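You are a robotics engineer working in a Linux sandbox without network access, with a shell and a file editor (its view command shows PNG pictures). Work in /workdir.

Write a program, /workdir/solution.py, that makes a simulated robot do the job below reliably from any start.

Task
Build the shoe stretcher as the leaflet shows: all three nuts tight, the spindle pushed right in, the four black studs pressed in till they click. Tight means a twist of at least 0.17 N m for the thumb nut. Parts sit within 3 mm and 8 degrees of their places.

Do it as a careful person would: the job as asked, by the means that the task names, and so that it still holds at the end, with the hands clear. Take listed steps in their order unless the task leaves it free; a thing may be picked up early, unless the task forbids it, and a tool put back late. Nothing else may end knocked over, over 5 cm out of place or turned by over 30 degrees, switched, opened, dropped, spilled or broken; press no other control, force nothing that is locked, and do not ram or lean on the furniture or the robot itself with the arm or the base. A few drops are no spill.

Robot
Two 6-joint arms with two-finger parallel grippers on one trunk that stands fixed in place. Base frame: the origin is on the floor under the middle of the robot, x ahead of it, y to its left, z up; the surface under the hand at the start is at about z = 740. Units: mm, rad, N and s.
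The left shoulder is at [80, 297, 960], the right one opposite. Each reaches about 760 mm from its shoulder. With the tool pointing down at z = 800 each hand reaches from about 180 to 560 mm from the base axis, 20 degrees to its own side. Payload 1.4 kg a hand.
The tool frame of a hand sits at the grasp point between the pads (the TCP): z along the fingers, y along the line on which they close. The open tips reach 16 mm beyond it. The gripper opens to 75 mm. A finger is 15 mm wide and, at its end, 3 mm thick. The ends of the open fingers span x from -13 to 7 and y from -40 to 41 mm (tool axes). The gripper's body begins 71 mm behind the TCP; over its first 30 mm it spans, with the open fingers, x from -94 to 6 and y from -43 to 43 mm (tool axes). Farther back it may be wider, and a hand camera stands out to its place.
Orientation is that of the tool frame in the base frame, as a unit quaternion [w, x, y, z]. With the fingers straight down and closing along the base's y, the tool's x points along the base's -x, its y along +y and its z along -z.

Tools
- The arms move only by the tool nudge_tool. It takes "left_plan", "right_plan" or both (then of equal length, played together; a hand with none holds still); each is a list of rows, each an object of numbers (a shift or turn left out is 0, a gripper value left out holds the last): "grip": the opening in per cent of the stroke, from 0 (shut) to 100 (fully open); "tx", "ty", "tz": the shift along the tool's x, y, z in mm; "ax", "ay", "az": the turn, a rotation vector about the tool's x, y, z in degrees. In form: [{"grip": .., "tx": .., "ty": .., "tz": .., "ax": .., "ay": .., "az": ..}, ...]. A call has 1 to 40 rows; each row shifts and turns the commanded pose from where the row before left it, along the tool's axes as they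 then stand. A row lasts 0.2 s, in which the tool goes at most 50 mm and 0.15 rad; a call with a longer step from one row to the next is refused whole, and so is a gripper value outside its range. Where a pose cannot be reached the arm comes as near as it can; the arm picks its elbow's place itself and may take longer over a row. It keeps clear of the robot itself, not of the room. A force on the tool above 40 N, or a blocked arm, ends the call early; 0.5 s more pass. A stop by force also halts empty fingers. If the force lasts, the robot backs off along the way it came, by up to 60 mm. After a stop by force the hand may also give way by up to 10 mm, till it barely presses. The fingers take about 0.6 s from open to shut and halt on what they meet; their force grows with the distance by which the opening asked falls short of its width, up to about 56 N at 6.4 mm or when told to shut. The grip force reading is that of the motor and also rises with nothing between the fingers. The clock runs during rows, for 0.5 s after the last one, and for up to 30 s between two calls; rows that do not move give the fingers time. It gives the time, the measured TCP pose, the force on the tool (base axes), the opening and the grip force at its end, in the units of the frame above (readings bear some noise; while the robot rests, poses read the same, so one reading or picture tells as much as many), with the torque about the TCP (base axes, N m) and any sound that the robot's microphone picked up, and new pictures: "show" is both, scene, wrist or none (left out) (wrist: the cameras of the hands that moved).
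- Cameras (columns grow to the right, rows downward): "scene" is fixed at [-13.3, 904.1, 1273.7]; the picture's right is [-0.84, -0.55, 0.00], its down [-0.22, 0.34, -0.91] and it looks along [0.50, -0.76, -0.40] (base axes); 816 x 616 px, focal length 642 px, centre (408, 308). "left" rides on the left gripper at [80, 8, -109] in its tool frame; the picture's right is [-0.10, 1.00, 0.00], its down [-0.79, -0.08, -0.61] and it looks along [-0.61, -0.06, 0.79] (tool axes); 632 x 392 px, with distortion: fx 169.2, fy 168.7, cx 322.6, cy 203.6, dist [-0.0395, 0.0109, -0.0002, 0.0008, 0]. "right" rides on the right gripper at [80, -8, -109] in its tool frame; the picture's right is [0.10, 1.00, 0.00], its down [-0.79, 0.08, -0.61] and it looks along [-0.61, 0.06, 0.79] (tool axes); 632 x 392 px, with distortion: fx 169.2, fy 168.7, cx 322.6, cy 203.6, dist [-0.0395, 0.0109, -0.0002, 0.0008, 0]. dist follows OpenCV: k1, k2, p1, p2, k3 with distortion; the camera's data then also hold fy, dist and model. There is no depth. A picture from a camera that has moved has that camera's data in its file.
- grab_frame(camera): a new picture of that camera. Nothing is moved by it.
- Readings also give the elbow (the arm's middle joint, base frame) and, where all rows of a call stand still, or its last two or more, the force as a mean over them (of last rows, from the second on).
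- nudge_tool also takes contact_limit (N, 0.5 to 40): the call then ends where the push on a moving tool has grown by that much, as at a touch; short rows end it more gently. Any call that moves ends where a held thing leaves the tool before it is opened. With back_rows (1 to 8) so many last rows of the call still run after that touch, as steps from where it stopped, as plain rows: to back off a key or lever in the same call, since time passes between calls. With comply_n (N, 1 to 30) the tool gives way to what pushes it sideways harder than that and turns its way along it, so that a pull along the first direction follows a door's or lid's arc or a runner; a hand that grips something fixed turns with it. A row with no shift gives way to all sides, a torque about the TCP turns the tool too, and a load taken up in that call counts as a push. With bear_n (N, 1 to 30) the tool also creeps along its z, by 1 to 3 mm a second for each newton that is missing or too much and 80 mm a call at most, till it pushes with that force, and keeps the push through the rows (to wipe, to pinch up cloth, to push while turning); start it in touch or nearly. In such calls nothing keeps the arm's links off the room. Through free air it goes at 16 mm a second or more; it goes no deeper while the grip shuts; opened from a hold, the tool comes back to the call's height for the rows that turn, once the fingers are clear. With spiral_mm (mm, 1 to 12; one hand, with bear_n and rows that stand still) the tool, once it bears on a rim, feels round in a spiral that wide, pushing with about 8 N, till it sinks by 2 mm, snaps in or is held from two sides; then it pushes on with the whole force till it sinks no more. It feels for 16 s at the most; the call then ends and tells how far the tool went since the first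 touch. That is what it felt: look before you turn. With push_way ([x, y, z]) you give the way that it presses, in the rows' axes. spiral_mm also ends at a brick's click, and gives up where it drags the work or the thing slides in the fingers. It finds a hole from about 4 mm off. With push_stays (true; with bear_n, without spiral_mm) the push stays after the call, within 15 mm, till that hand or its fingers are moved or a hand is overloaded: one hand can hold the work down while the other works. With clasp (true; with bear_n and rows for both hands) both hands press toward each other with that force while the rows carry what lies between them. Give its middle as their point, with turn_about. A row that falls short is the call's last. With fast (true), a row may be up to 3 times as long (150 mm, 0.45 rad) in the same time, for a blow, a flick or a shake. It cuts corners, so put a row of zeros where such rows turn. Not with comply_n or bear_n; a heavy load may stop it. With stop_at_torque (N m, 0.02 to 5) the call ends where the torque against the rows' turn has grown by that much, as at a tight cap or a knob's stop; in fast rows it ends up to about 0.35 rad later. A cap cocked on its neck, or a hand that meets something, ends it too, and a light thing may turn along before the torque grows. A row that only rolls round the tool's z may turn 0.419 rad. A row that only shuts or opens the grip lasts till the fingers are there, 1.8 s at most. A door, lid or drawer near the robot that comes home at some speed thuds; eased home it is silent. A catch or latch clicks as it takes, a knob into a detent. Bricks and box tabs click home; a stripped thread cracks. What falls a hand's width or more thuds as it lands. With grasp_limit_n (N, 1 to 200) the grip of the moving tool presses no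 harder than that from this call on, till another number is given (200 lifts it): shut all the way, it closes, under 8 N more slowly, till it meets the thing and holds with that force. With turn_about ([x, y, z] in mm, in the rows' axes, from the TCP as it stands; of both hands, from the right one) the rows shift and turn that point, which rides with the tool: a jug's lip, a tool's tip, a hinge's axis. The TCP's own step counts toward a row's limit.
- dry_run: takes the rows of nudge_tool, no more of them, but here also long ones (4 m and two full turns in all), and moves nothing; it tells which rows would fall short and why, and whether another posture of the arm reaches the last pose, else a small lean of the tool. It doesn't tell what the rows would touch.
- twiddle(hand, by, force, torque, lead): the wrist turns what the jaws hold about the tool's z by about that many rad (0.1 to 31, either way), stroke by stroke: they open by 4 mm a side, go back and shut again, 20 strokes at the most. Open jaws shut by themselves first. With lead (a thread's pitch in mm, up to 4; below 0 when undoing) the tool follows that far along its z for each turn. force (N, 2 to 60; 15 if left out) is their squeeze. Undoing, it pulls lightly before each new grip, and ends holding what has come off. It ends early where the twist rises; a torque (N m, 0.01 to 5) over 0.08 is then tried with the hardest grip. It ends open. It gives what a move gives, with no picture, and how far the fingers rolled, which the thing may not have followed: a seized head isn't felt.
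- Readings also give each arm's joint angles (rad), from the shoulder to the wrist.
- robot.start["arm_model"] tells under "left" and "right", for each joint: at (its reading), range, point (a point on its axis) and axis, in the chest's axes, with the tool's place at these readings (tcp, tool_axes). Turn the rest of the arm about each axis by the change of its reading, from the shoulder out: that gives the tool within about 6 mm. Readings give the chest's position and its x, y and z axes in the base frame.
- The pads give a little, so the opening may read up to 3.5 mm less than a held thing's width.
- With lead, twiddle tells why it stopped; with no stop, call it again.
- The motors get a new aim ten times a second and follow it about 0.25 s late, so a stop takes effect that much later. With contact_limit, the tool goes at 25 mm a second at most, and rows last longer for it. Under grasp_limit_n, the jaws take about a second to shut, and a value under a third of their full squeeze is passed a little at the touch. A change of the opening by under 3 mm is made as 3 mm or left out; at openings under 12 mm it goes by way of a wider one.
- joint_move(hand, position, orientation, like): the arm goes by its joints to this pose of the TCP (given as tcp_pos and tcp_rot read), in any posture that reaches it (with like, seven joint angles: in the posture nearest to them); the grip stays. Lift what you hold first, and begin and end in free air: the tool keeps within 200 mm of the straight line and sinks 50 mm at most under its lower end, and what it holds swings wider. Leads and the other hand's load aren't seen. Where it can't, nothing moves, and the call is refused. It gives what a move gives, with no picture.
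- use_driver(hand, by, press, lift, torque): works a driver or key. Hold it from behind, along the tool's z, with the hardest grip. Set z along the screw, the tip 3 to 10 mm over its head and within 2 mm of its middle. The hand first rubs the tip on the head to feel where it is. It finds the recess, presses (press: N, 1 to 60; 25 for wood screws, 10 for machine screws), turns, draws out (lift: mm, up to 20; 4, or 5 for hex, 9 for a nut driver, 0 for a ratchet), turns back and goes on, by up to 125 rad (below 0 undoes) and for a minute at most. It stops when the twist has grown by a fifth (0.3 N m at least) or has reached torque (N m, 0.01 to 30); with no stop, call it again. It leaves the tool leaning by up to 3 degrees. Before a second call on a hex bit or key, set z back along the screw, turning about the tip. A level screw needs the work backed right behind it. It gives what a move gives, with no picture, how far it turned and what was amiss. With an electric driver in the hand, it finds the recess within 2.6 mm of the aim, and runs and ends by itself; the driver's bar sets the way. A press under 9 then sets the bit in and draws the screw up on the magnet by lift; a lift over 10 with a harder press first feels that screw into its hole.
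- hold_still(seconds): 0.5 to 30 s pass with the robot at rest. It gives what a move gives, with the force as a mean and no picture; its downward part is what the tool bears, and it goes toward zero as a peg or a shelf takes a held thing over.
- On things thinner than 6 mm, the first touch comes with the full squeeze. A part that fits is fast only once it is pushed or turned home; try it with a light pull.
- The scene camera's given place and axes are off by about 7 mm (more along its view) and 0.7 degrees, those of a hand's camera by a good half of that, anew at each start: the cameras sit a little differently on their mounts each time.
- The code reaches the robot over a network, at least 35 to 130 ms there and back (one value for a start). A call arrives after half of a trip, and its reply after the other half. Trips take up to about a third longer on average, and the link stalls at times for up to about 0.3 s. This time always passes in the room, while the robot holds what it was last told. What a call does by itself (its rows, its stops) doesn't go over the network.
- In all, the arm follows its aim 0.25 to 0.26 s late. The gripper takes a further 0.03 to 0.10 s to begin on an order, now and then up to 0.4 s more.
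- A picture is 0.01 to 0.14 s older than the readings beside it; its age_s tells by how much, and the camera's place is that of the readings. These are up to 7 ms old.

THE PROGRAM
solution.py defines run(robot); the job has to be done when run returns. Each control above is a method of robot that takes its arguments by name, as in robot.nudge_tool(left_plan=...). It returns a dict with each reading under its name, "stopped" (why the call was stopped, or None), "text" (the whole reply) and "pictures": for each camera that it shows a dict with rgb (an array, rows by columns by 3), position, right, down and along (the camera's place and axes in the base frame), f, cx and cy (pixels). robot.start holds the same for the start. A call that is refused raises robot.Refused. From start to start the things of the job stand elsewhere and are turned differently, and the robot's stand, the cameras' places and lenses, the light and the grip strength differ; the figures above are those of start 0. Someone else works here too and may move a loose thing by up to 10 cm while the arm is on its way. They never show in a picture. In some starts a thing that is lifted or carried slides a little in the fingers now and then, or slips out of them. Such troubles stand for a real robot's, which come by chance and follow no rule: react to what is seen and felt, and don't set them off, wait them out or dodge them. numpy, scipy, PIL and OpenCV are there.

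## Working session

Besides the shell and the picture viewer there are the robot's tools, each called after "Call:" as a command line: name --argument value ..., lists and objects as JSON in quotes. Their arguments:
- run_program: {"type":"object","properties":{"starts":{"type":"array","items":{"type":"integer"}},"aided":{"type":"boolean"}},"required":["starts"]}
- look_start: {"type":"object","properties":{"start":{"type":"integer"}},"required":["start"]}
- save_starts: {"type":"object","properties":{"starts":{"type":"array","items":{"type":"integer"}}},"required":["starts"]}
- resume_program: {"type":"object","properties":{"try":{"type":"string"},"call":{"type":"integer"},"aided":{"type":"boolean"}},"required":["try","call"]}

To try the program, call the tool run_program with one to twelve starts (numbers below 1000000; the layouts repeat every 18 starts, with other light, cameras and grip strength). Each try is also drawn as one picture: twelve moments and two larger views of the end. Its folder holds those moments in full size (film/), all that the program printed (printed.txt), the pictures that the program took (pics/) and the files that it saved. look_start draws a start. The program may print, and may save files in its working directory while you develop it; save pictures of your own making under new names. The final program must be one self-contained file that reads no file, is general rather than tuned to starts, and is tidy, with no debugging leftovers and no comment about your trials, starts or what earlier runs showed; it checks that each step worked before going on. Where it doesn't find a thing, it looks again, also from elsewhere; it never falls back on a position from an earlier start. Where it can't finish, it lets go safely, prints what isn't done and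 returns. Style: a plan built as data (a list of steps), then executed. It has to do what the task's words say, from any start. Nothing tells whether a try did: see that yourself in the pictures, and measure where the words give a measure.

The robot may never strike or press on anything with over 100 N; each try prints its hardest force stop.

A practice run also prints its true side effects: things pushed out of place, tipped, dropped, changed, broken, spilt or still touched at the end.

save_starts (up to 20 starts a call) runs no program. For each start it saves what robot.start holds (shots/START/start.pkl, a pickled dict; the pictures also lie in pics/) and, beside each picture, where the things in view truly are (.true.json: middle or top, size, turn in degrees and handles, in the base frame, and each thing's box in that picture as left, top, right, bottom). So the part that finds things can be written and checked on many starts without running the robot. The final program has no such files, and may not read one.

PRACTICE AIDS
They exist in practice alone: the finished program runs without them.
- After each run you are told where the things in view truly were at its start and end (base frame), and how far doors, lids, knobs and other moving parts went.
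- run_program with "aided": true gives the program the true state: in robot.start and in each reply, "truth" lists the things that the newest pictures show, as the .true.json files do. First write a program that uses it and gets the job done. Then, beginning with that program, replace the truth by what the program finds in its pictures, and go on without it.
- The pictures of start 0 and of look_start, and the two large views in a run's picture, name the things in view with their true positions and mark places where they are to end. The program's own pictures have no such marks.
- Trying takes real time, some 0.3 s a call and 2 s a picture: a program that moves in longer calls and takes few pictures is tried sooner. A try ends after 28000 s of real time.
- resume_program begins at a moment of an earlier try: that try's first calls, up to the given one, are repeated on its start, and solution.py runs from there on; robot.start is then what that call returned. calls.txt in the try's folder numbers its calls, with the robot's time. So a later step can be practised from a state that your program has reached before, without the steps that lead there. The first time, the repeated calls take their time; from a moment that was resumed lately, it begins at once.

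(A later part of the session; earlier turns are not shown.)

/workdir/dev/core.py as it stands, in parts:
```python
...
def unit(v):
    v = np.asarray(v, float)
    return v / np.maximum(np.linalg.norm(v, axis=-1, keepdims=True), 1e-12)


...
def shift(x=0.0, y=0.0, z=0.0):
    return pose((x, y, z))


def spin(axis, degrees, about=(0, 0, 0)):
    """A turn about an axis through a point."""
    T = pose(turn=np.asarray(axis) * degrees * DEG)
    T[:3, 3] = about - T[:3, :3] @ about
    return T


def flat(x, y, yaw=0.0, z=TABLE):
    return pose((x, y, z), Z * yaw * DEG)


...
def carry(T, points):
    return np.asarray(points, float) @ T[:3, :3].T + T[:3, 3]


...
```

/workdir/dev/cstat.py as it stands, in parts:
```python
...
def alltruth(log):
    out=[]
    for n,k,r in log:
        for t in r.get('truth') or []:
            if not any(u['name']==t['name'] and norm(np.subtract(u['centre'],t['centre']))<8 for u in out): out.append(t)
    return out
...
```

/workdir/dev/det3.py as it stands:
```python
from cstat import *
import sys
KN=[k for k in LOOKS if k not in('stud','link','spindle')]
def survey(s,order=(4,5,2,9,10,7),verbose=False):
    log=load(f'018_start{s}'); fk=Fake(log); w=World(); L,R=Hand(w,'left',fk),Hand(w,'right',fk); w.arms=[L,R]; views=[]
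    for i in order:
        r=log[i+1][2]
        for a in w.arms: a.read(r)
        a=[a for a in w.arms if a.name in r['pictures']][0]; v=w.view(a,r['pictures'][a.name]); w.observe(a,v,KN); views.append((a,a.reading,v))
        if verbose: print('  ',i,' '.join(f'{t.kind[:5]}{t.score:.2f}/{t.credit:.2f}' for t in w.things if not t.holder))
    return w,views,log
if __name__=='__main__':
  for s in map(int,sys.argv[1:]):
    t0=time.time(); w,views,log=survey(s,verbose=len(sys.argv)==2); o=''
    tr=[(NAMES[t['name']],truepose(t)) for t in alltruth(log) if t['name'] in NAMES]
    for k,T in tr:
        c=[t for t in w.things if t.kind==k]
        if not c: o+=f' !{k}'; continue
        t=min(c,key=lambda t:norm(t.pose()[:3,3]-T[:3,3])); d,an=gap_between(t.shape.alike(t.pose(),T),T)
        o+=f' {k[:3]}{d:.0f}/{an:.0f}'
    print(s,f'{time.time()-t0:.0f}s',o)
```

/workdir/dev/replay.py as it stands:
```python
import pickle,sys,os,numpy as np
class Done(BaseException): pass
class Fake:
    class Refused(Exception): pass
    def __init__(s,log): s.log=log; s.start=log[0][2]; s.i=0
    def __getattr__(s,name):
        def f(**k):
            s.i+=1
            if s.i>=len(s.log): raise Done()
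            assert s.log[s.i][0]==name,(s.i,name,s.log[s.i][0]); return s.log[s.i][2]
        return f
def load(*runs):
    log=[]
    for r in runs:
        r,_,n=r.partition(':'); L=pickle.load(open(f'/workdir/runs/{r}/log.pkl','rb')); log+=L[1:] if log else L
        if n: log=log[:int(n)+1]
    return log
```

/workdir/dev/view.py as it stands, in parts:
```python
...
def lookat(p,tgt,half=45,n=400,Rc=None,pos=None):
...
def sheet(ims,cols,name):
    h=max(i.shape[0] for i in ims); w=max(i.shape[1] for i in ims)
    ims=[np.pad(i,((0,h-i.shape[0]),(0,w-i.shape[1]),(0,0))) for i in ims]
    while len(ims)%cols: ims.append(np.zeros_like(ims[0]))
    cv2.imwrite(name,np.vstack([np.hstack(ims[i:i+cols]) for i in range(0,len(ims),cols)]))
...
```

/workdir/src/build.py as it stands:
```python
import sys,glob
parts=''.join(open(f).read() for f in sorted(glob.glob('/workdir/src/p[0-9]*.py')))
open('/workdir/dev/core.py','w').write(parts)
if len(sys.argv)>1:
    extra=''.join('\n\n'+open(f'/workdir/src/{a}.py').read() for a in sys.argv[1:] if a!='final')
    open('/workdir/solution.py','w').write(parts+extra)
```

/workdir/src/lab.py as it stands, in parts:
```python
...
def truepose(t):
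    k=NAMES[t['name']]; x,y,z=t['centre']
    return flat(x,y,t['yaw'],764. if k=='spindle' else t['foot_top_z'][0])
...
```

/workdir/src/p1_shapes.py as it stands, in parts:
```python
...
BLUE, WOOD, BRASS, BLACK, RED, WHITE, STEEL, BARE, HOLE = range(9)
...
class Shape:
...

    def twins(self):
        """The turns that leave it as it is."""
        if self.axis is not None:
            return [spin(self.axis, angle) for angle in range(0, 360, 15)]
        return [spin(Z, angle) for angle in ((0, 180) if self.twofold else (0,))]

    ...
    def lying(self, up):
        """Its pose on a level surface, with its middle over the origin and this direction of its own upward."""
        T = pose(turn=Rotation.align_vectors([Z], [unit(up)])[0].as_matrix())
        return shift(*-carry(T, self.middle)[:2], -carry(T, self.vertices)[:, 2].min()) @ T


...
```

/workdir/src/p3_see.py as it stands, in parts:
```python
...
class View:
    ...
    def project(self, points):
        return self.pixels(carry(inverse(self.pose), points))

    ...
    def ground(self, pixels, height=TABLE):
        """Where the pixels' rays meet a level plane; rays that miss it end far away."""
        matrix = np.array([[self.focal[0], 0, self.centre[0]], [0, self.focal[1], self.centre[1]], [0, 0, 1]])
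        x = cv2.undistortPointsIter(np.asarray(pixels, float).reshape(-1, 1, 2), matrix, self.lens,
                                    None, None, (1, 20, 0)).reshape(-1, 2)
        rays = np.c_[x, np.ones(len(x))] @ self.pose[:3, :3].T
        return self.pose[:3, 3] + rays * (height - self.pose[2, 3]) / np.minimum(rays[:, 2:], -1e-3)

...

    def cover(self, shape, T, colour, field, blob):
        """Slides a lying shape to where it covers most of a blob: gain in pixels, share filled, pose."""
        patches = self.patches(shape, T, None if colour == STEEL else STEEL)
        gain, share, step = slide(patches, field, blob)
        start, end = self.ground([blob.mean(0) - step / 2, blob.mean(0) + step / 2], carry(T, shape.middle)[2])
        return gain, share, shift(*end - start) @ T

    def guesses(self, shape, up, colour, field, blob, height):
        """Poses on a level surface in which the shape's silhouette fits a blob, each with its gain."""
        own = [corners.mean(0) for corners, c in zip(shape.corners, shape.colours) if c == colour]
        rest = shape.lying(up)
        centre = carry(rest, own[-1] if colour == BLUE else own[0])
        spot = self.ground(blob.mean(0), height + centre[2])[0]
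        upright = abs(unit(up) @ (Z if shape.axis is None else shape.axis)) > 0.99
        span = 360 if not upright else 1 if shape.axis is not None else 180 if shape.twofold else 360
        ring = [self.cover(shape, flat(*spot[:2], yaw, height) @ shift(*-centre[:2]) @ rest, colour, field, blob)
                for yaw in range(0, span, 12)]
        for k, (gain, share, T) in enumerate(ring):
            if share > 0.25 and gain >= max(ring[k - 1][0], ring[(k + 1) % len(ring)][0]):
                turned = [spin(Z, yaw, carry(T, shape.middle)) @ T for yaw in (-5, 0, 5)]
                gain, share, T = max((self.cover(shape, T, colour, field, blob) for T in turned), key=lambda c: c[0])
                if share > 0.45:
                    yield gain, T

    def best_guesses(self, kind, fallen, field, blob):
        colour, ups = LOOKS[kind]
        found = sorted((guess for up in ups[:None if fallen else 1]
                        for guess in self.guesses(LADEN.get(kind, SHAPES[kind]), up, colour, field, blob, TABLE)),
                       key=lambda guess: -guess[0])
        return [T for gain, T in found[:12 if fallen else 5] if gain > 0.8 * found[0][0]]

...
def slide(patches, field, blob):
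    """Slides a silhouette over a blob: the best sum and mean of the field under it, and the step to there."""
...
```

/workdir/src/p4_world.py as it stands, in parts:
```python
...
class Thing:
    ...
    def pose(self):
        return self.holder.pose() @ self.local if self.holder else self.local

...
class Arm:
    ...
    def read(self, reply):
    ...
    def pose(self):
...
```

```bash
cd /workdir/src; export OMP_NUM_THREADS=1 OPENBLAS_NUM_THREADS=1
python - <<'E'
s=open('p3_see.py').read()
old=s[s.index("    def cover(self"):s.index("    def best_guesses")]
new='''    def cover(self, shape, T, colour, field, blob):
        """Slides a lying shape to where it covers most of a blob: gain in pixels, share filled, pose."""
        patches = self.patches(shape, T, None if colour == STEEL else STEEL)
        gain, share, step = slide(patches, field, blob)
        centre = carry(T, shape.body_centre(colour))
        start, end = self.ground(self.project(centre) + [0 * step, step], centre[2])
        return gain, share, shift(*end - start) @ T

    def guesses(self, shape, up, colour, field, blob, height):
        """Poses on a level surface in which the shape's silhouette fits a blob, each with its gain."""
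        rest = shape.lying(up)
        centre = carry(rest, shape.body_centre(colour))
        spot = self.ground(blob, height + centre[2]).mean(0)
        upright = abs(unit(up) @ (Z if shape.axis is None else shape.axis)) > 0.99
        span = 360 if not upright else 1 if shape.axis is not None else 180 if shape.twofold else 360
        ring = [self.cover(shape, flat(*spot[:2], yaw, height) @ shift(*-centre[:2]) @ rest, colour, field, blob)
                for yaw in range(0, span, 12)]
        for k, (gain, share, T) in enumerate(ring):
            if share > 0.15 and gain >= max(ring[k - 1][0], ring[(k + 1) % len(ring)][0]):
                for yaws in ((-5, 0, 5), (-2, 0, 2))[:1 + (shape.radius > 100)]:
                    turned = [spin(Z, yaw, carry(T, shape.middle)) @ T for yaw in yaws]
                    gain, share, T = max((self.cover(shape, T, colour, field, blob) for T in turned), key=lambda c: c[0])
                if share > 0.45:
                    yield gain, T

'''
s=s.replace(old,new); open('p3_see.py','w').write(s)
s=open('p1_shapes.py').read()
s=s.replace('''    def twins(self):''','''    def body_centre(self, colour):
        corners = np.vstack([corners for corners, c in zip(self.corners, self.colours) if c == colour])
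        return (corners.min(0) + corners.max(0)) / 2

    def twins(self):''')
open('p1_shapes.py','w').write(s)
E
python build.py; cd ../dev; (python det3.py 0 1 2 3 4 5 > ../w/a.txt &  python det3.py 6 7 8 9 10 11 > ../w/b.txt; wait); cat ../w/a.txt ../w/b.txt
```

```text
0 13s  fra5/0 lef5/0 rig4/1 bea7/11 wed5/1 hee5/0 lin6/0 spi5/0 stu4/0 stu4/0 stu4/0 stu5/0 nut4/0 nut4/0 nut4/0 boa5/0 rac4/1
1 16s  fra10/0 lef9/1 rig9/0 bea11/0 wed11/2 hee11/0 lin12/0 spi13/0 stu10/0 stu9/0 stu9/0 stu9/0 nut9/0 nut9/0 nut9/0 rac10/0 boa12/0
2 19s  fra3/1 lef4/1 rig4/1 bea2/0 wed4/1 hee4/1 lin4/0 spi4/0 stu2/0 stu2/0 stu2/0 stu3/0 nut3/0 nut4/0 nut3/0 rac2/1 boa4/0
3 17s  fra10/0 lef11/0 rig11/1 bea10/4 wed9/1 hee10/0 lin9/0 spi8/0 stu10/0 stu10/0 stu10/0 stu10/0 nut9/0 nut10/0 nut11/0 rac10/0 boa8/0
4 18s  fra2/1 lef8/1 rig3/1 bea9/2 wed3/2 hee10/1 lin3/1 spi5/1 stu6/0 stu6/0 stu6/0 stu7/0 nut5/0 nut4/0 nut7/0 rac6/1 boa5/1
5 15s  fra9/0 lef8/0 rig9/0 bea9/4 wed8/2 hee8/1 lin9/0 spi8/0 stu9/0 stu9/0 stu9/0 stu9/0 nut8/0 nut8/0 nut9/0 boa8/0 rac9/0
6 15s  fra13/1 lef16/1 rig15/1 bea12/0 wed8/1 hee9/1 lin10/1 spi10/1 stu14/0 stu14/0 stu14/0 stu15/0 nut11/0 nut14/0 nut18/0 rac14/1 boa10/1
7 16s  fra5/0 lef4/0 rig5/0 bea8/86 wed9/1 hee4/1 lin4/0 spi7/1 stu5/0 stu4/0 stu5/0 stu5/0 nut5/0 nut5/0 nut5/0 rac5/0 boa8/0
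8 13s  fra2/0 lef4/0 rig3/0 bea2/2 wed2/0 hee1/0 lin5/1 spi5/1 stu1/0 stu2/0 stu2/0 stu2/0 nut2/0 nut2/0 nut3/0 boa5/0 rac2/1
9 18s  fra8/1 lef8/1 rig7/1 bea8/2 wed7/1 hee10/1 lin12/1 spi13/1 stu3/0 stu3/0 stu3/0 stu4/0 nut6/0 nut6/0 nut5/0 boa13/1 rac4/0
10 19s  fra4/0 lef5/0 rig4/0 bea4/12 wed5/1 hee5/1 lin5/0 spi5/0 stu4/0 stu3/0 stu3/0 stu3/0 nut4/0 nut3/0 nut4/0 rac3/0 boa5/0
11 19s  fra5/0 lef7/1 rig7/0 bea4/1 wed3/2 hee5/0 lin3/0 spi4/0 stu6/0 stu6/0 stu6/0 stu7/0 nut6/0 nut6/0 nut8/0 rac6/0 boa3/0
```

```bash
cd /workdir/dev; export OMP_NUM_THREADS=1 OPENBLAS_NUM_THREADS=1; timeout 500 python lay.py; cat view.py | head -30; ls ../w/*.png | tail -5; ls ../w/site*
```

```text
0 bearing(715,503,-21)(l,60,15) frame(473,122,-100)l heel(481,387,-124)l link(592,283,-3)(l,0,15) spindle(658,359,-93)(l,60,-15) toeL(648,-169,-105)(r,-60,0) toeR(549,-120,-106)(r,15,0) wedge(409,319,163)l
1 bearing(370,43,-62)l frame(328,138,-178)l heel(458,-39,-155)l link(528,137,8)l spindle(577,224,-82)l toeL(563,-359,-82)r toeR(448,-304,-87)r wedge(283,206,104)l
2 bearing(231,43,-143)l frame(317,-83,-145)l heel(307,354,-64)l link(412,89,7)l spindle(463,175,-83)l toeL(466,-279,-94)r toeR(398,-293,-94)r wedge(252,250,16)l
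3 bearing(610,103,-146)(l,30,0) frame(490,-87,83)r heel(254,-126,-125)l link(511,202,8)l spindle(560,289,-82)l toeL(539,-315,-98)r toeR(444,-319,-85)r wedge(355,139,167)l
4 bearing(316,305,-38)l frame(455,-56,-8)r heel(419,398,160)l link(560,147,9)l spindle(608,235,-81)(l,0,15) toeL(612,-354,-127)(r,-15,0) toeR(500,-205,-104)r wedge(427,73,17)l
5 bearing(653,147,-141)(l,45,0) frame(557,-126,47)(r,15,0) heel(317,33,-33)l link(526,125,0)l spindle(586,204,-90)(l,0,-15) toeL(616,-358,-94)(r,60,15) toeR(498,-361,-107)r wedge(683,309,178)(l,45,0)
6 bearing(318,16,46)l frame(461,3,123)r heel(364,222,110)l link(502,293,8)l spindle(552,379,-82)l toeL(561,-212,-68)r toeR(426,-194,-77)r wedge(283,298,121)l
7 bearing(763,200,-20)(l,60,0) frame(461,-177,-177)r heel(561,-92,165)(r,30,0) link(496,68,9)l spindle(544,156,-81)l toeL(657,-302,-91)(r,-30,-30) toeR(565,-386,-87)r wedge(385,340,176)l
8 bearing(437,97,12)l frame(545,51,105)(l,30,0) heel(422,-10,87)l link(613,263,-25)(l,-15,0) nut(603,-128,72)(r,30,0) spindle(703,309,-115)(l,60,-30) toeL(721,-158,-66)(r,60,45) toeR(587,-254,-74)r wedge(484,262,172)l
9 bearing(399,140,-179)l frame(550,-10,8)(l,30,0) heel(385,262,-131)l link(603,250,18)(l,-15,0) spindle(637,344,-72)(l,-30,15) toeL(624,-219,-113)(r,-15,0) toeR(527,-296,-80)r wedge(349,88,130)l
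10 bearing(337,227,73)l frame(500,65,56)l heel(384,377,3)l link(506,250,-4)l spindle(572,325,-94)l toeL(578,-276,-90)r toeR(510,-284,-90)r wedge(331,77,8)l
11 bearing(489,132,-95)l frame(495,-68,2)(r,15,0) heel(664,142,64)(l,45,0) link(592,309,-3)(l,0,-15) spindle(658,385,-93)(l,60,-15) toeL(638,-241,-110)(r,-30,0) toeR(544,-229,-95)r wedge(450,329,128)l
12 bearing(343,121,-103)l frame(540,-91,117)r heel(402,191,-24)l link(577,171,-21)(r,60,0) spindle(663,223,-111)(l,60,-15) toeL(731,-337,-106)(r,60,-45) toeR(532,-331,-82)r wedge(336,-33,41)l
13 bearing(519,39,56)(l,15,0) frame(379,-18,-122)l heel(609,-132,64)(r,30,0) link(560,140,-3)l spindle(625,216,-93)(l,60,-15) toeL(636,-282,-82)(r,60,15) toeR(542,-281,-86)r wedge(691,176,61)(l,60,-30)
14 bearing(446,-41,40)l frame(339,54,114)l heel(440,-159,-147)r link(498,209,-15)l spindle(579,268,-105)(l,-15,0) toeL(659,-290,-61)(r,-45,0) toeR(484,-362,-73)r wedge(393,250,-128)l
15 bearing(522,131,155)l frame(243,-5,91)l heel(413,120,177)l link(504,271,-8)l spindle(576,340,-98)(l,-15,0) toeL(560,-98,-89)(r,-15,0) toeR(453,-248,-97)r wedge(363,43,-15)l
16 bearing(305,73,-159)l frame(459,90,93)l heel(363,264,-7)l link(525,283,20)l spindle(556,379,-70)l toeL(602,-234,-75)(r,-15,15) toeR(512,-218,-94)r wedge(289,358,-129)l
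17 bearing(299,217,163)l frame(427,1,24)l heel(275,129,161)l link(512,160,11)l spindle(556,250,-79)l toeL(607,-265,-107)(r,-15,0) toeR(491,-349,-91)r wedge(348,223,73)l
import sys; sys.path.insert(0,'/workdir/dev')
from xlib import *
import cv2
def K(p): return np.array([[p['f'],0,p['cx']],[0,p.get('fy',p['f']),p['cy']],[0,0,1]])
def proj(p,P,Rc=None,pos=None):
    Rc=np.array([p['right'],p['down'],p['along']]) if Rc is None else Rc
    pos=p['position'] if pos is None else pos
    c=(np.atleast_2d(P)-pos)@Rc.T
    x,y=c[:,0]/c[:,2],c[:,1]/c[:,2]
    if 'dist' in p:
        k1,k2,p1,p2,_=p['dist']; r2=x*x+y*y; k=1+k1*r2+k2*r2*r2
        x,y=x*k+2*p1*x*y+p2*(r2+2*x*x),y*k+p1*(r2+2*y*y)+2*p2*x*y
    return np.stack([p['f']*x+p['cx'],p.get('fy',p['f'])*y+p['cy']],1)
def lookat(p,tgt,half=45,n=400,Rc=None,pos=None):
    # virtual pinhole looking at tgt, upright
    pos=p['position'] if pos is None else pos
    z=np.array(tgt,float)-pos; d=np.linalg.norm(z); z/=d
    x=np.cross(z,[0,0,1.]); x/=np.linalg.norm(x); y=np.cross(z,x)
    g=np.linspace(-half,half,n); u,v=np.meshgrid(g,g)
    P=np.array(tgt)+u[...,None]*x+v[...,None]*y
    m=proj(p,P.reshape(-1,3),Rc,pos).reshape(n,n,2).astype(np.float32)
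    return cv2.remap(np.ascontiguousarray(p['rgb'][...,::-1]),m[...,0],m[...,1],cv2.INTER_CUBIC)
def sheet(ims,cols,name):
    h=max(i.shape[0] for i in ims); w=max(i.shape[1] for i in ims)
    ims=[np.pad(i,((0,h-i.shape[0]),(0,w-i.shape[1]),(0,0))) for i in ims]
    while len(ims)%cols: ims.append(np.zeros_like(ims[0]))
    cv2.imwrite(name,np.vstack([np.hstack(ims[i:i+cols]) for i in range(0,len(ims),cols)]))
def label(im,t):
    cv2.putText(im,str(t),(4,18),0,0.6,(0,0,255),2); return im
../w/m5.png
../w/m6.png
../w/m7.png
../w/m8.png
../w/m9.png
../w/site0.pkl
../w/site1.pkl
../w/site10.pkl
../w/site11.pkl
../w/site2.pkl
../w/site3.pkl
../w/site4.pkl
../w/site5.pkl
../w/site6.pkl
../w/site7.pkl
../w/site8.pkl
../w/site9.pkl
```

```bash
cd /workdir/dev; export OMP_NUM_THREADS=1 OPENBLAS_NUM_THREADS=1
cat > t5.py <<'E'
from cstat import *
from view import lookat,sheet
ims=[]
for s,idx in ((2,(1,2,3,5)),(1,(2,4,5,3))):
    log=load(f'018_start{s}'); B=[truepose(t) for t in alltruth(log) if t['name']=='spindle board'][0]
    for i in idx:
        p=log[i+1][2]['pictures']['left']; ims.append(lookat(p,B[:3,3]+[0,0,10],140,420))
sheet(ims,4,'../w/a.png')
log=load('017_start2'); print([(n,list(r.keys())) for n,k,r in log if n=='grab_frame'][:1]); print(list(log[1][2].keys()))
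E
python t5.py; ls ../runs; tail -30 ../runs/017_start2/printed.txt | cut -c1-220
```

```text
[]
['stopped', 'text', 't', 'left_tcp_pos', 'left_tcp_rot', 'left_force', 'left_ft_torque', 'left_gripper_width', 'left_gripper_force', 'left_joint angles', 'left_elbow', 'right_tcp_pos', 'right_tcp_rot', 'right_force', 'right_ft_torque', 'right_gripper_width', 'right_gripper_force', 'right_joint angles', 'right_elbow', "right joints allow a turn about the tool's z of", 'chest position', 'chest axes', 'truth', 'pictures']
002_start0
003_start2
004_start2
005_start17
006_start2
006_start5
007_start2
008_start2
009_start2
010_start2
011_start2
012_start2
013_start2
014_start2
015_start2
016_start2
017_start2
018_start0
018_start1
018_start10
018_start11
018_start2
018_start3
018_start4
018_start5
018_start6
018_start7
018_start8
018_start9
=== checkpoint s_nut2 call 235
   look#237 l ['spindle'] T:0.71
#239 at grasp F[-0.9  0.2  0.9] M[0.01 0.02 0.  ] w36.0 a-r[-1.5 -0.4 -2.2] off [-0.27 -0.16  0.1  -0.44  0.99 -0.68]
   look#241 l ['spindle'] T:0.71
#241 lifted F[ 1.2 -0.4 -1.3] M[ 0.03 -0.03  0.02] w7.0 a-r[ 2.1 -0.4  5.3]
  in hand [-0.2   0.86 -0.15  0.35 -0.01  0.87]
   look#242 l ['frame', 'spindle'] N:0.00 T:0.70
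   look#243 l ['frame', 'spindle'] N:0.00 T:0.62
#243 before F[-1.5  0.5  0.1] M[-0.01 -0.01 -0.02] w7.0 a-r[ 1.2 -0.1 -1.5] off [  -0.38   -0.17    0.08 -189.95   -1.17    1.53]
#245 in F[-1.9  1.7  1.6] M[ 0.14 -0.03 -0.02] w7.0 a-r[ 0.4 -5.6 -2. ] off [ -0.15   1.3    0.26 -90.38  -1.69   1.7 ]
   look#247 l ['frame', 'spindle'] T:0.75 T:0.67
#251 in -60 F[-2.   1.7  2. ] M[ 0.06 -0.02  0.  ] w24.6 a-r[-0.7 -4.7 -3.4] off [ -0.05   1.09   0.03 -64.79  -0.39   1.44]
     [([347.0, 98.0, 759.0], -105.0)] [([316.0, -17.0, 766.0], -105.0)] [([310.0, -43.0, 759.0], 75.0)]
#252 in -40 F[-0.3  0.3 -0.3] M[ 0.13 -0.02  0.02] w24.6 a-r[-0.1 -3.3 -3.7] off [  0.09   0.86  -0.14 -43.26  -0.93   2.18]
     [([341.0, 77.0, 760.0], -105.0)] [([316.0, -17.0, 766.0], -105.0)] [([310.0, -43.0, 759.0], 75.0)]
#253 in -25 F[0.1 1.7 1.7] M[ 0.04  0.02 -0.02] w24.6 a-r[-0.8 -4.2 -3.3] off [  0.1    0.87  -0.06 -29.35  -0.39   1.76]
     [([338.0, 63.0, 760.0], -105.0)] [([316.0, -17.0, 766.0], -105.0)] [([310.0, -43.0, 759.0], 75.0)]
#254 in -15 F[-1.5  1.8 -0.4] M[ 0.09 -0.07 -0.02] w24.6 a-r[ 0.1 -4.1 -3.5] off [  0.11   0.87  -0.07 -19.02  -1.25   1.96]
     [([335.0, 54.0, 760.0], -105.0)] [([316.0, -17.0, 766.0], -105.0)] [([310.0, -43.0, 759.0], 75.0)]
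#255 in -10 F[-0.1  1.2 -0.2] M[ 0.07 -0.04  0.03] w24.6 a-r[-0.5 -4.2 -3.4] off [  0.02   0.93  -0.06 -14.23  -0.69   1.78]
     [([334.0, 49.0, 760.0], -105.0)] [([316.0, -17.0, 766.0], -105.0)] [([310.0, -43.0, 759.0], 75.0)]
#256 in -5 F[-0.7  2.2  0.8] M[ 0.1  -0.05 -0.01] w24.6 a-r[ 0.3 -4.6 -3.2] off [ 0.03  0.93 -0.06 -9.49 -1.49  1.54]
     [([332.0, 44.0, 759.0], -105.0)] [([316.0, -17.0, 766.0], -105.0)] [([309.0, -43.0, 759.0], 75.0)]
#257 in 0 F[-0.9  1.4  0.9] M[ 0.04 -0.06  0.01] w24.6 a-r[-0.2 -5.  -3. ] off [ 0.12  0.87 -0.07 -4.94 -1.1   1.52]
     [([331.0, 40.0, 759.0], -105.0)] [([316.0, -17.0, 766.0], -105.0)] [([309.0, -43.0, 759.0], 75.0)]
#258 in 5 F[-0.1  1.7  0.4] M[ 0.09 -0.02 -0.04] w24.6 a-r[-0.4 -4.4 -2.8] off [ 0.06  0.78 -0.07  0.55 -0.78  1.41]
     [([330.0, 34.0, 759.0], -105.0)] [([316.0, -17.0, 766.0], -105.0)] [([309.0, -43.0, 759.0], 75.0)]
#259 in 10 F[-1.2  0.7  0.3] M[0.12 0.   0.01] w24.6 a-r[-0.2 -3.7 -2.8] off [ 0.16  0.71 -0.07  6.34 -0.78  1.57]
     [([329.0, 29.0, 759.0], -105.0)] [([316.0, -17.0, 766.0], -105.0)] [([309.0, -43.0, 759.0], 75.0)]
=== checkpoint s_spindle call 259
```

View /workdir/w/a.png

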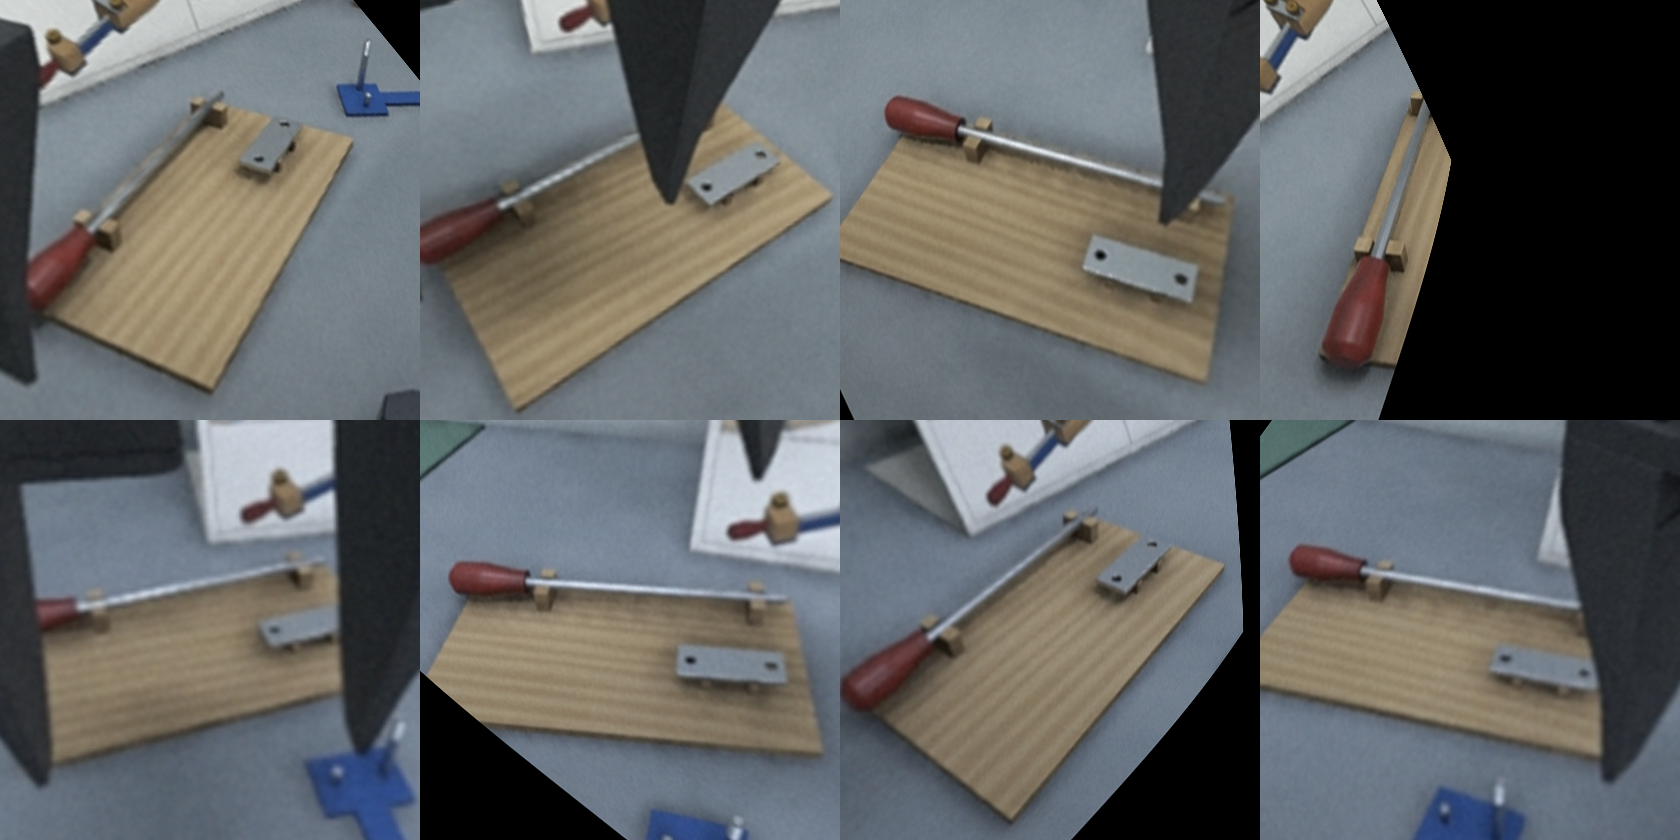

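```bash
cd /workdir/dev; export OMP_NUM_THREADS=1 OPENBLAS_NUM_THREADS=1
cat > t5.py <<'E'
from cstat import *
from view import lookat,sheet
ims=[]
log=load('017_start2')
ps=[r['pictures']['left'] for n,k,r in log if 'left' in (r.get('pictures') or {})]
F=flat(316,-17,-105)
for p in (ps[-6],ps[-3],ps[-1]): ims.append(lookat(p,carry(F,(-100,0,20)),70,450))
sheet(ims,3,'../w/a.png')
print([ (t['name'],t['centre'],t.get('size')) for t in log[-1][2]['truth']])
E
python t5.py; ls ../runs/017_start2 ../runs/017_start2/film; ls ../w | grep -i leaf
```

```text
[('stretcher frame', [316.0, -17.0, 766.0], [216.0, 61.0, 51.0]), ('left toe block', [316.0, -100.0, 762.0], [132.0, 41.0, 37.0]), ('right toe block', [275.0, -89.0, 762.0], [132.0, 41.0, 37.0]), ('brass bearing', [309.0, -43.0, 759.0], [22.0, 20.0, 30.0]), ('wedge', [298.0, -86.0, 764.0], [27.0, 24.0, 40.0]), ('heel block', [340.0, 71.0, 761.0], [36.0, 50.0, 34.0]), ('link plate', [309.0, -43.0, 777.0], [24.0, 64.0, 4.0]), ('spindle', [329.0, 29.0, 759.0], [240.0, 26.0, 26.0]), ('pressure stud', [199.0, -232.0, 758.0], [16.0, 16.0, 20.0]), ('pressure stud', [214.0, -265.0, 758.0], [16.0, 16.0, 20.0]), ('thumb nut', [286.0, -37.0, 786.0], [23.0, 23.0, 14.0]), ('thumb nut', [337.0, -253.0, 747.0], [23.0, 23.0, 14.0]), ('thumb nut', [332.0, -363.0, 747.0], [23.0, 23.0, 14.0]), ('spindle board', [421.0, 160.0, 753.0], [240.0, 130.0, 26.0]), ('plug block', [221.0, -281.0, 747.0], [150.0, 40.0, 14.0]), ('red plug', [302.0, -590.0, 747.0], [15.0, 15.0, 68.0])]
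../runs/017_start2:
calls.txt
film
film.png
log.pkl
pics
printed.txt
solution.py
v

../runs/017_start2/film:
00_354s.png
01_354s.png
02_374s.png
03_374s.png
04_395s.png
05_395s.png
06_418s.png
07_418s.png
08_441s.png
09_441s.png
10_450s.png
11_450s.png
leaf.png
```

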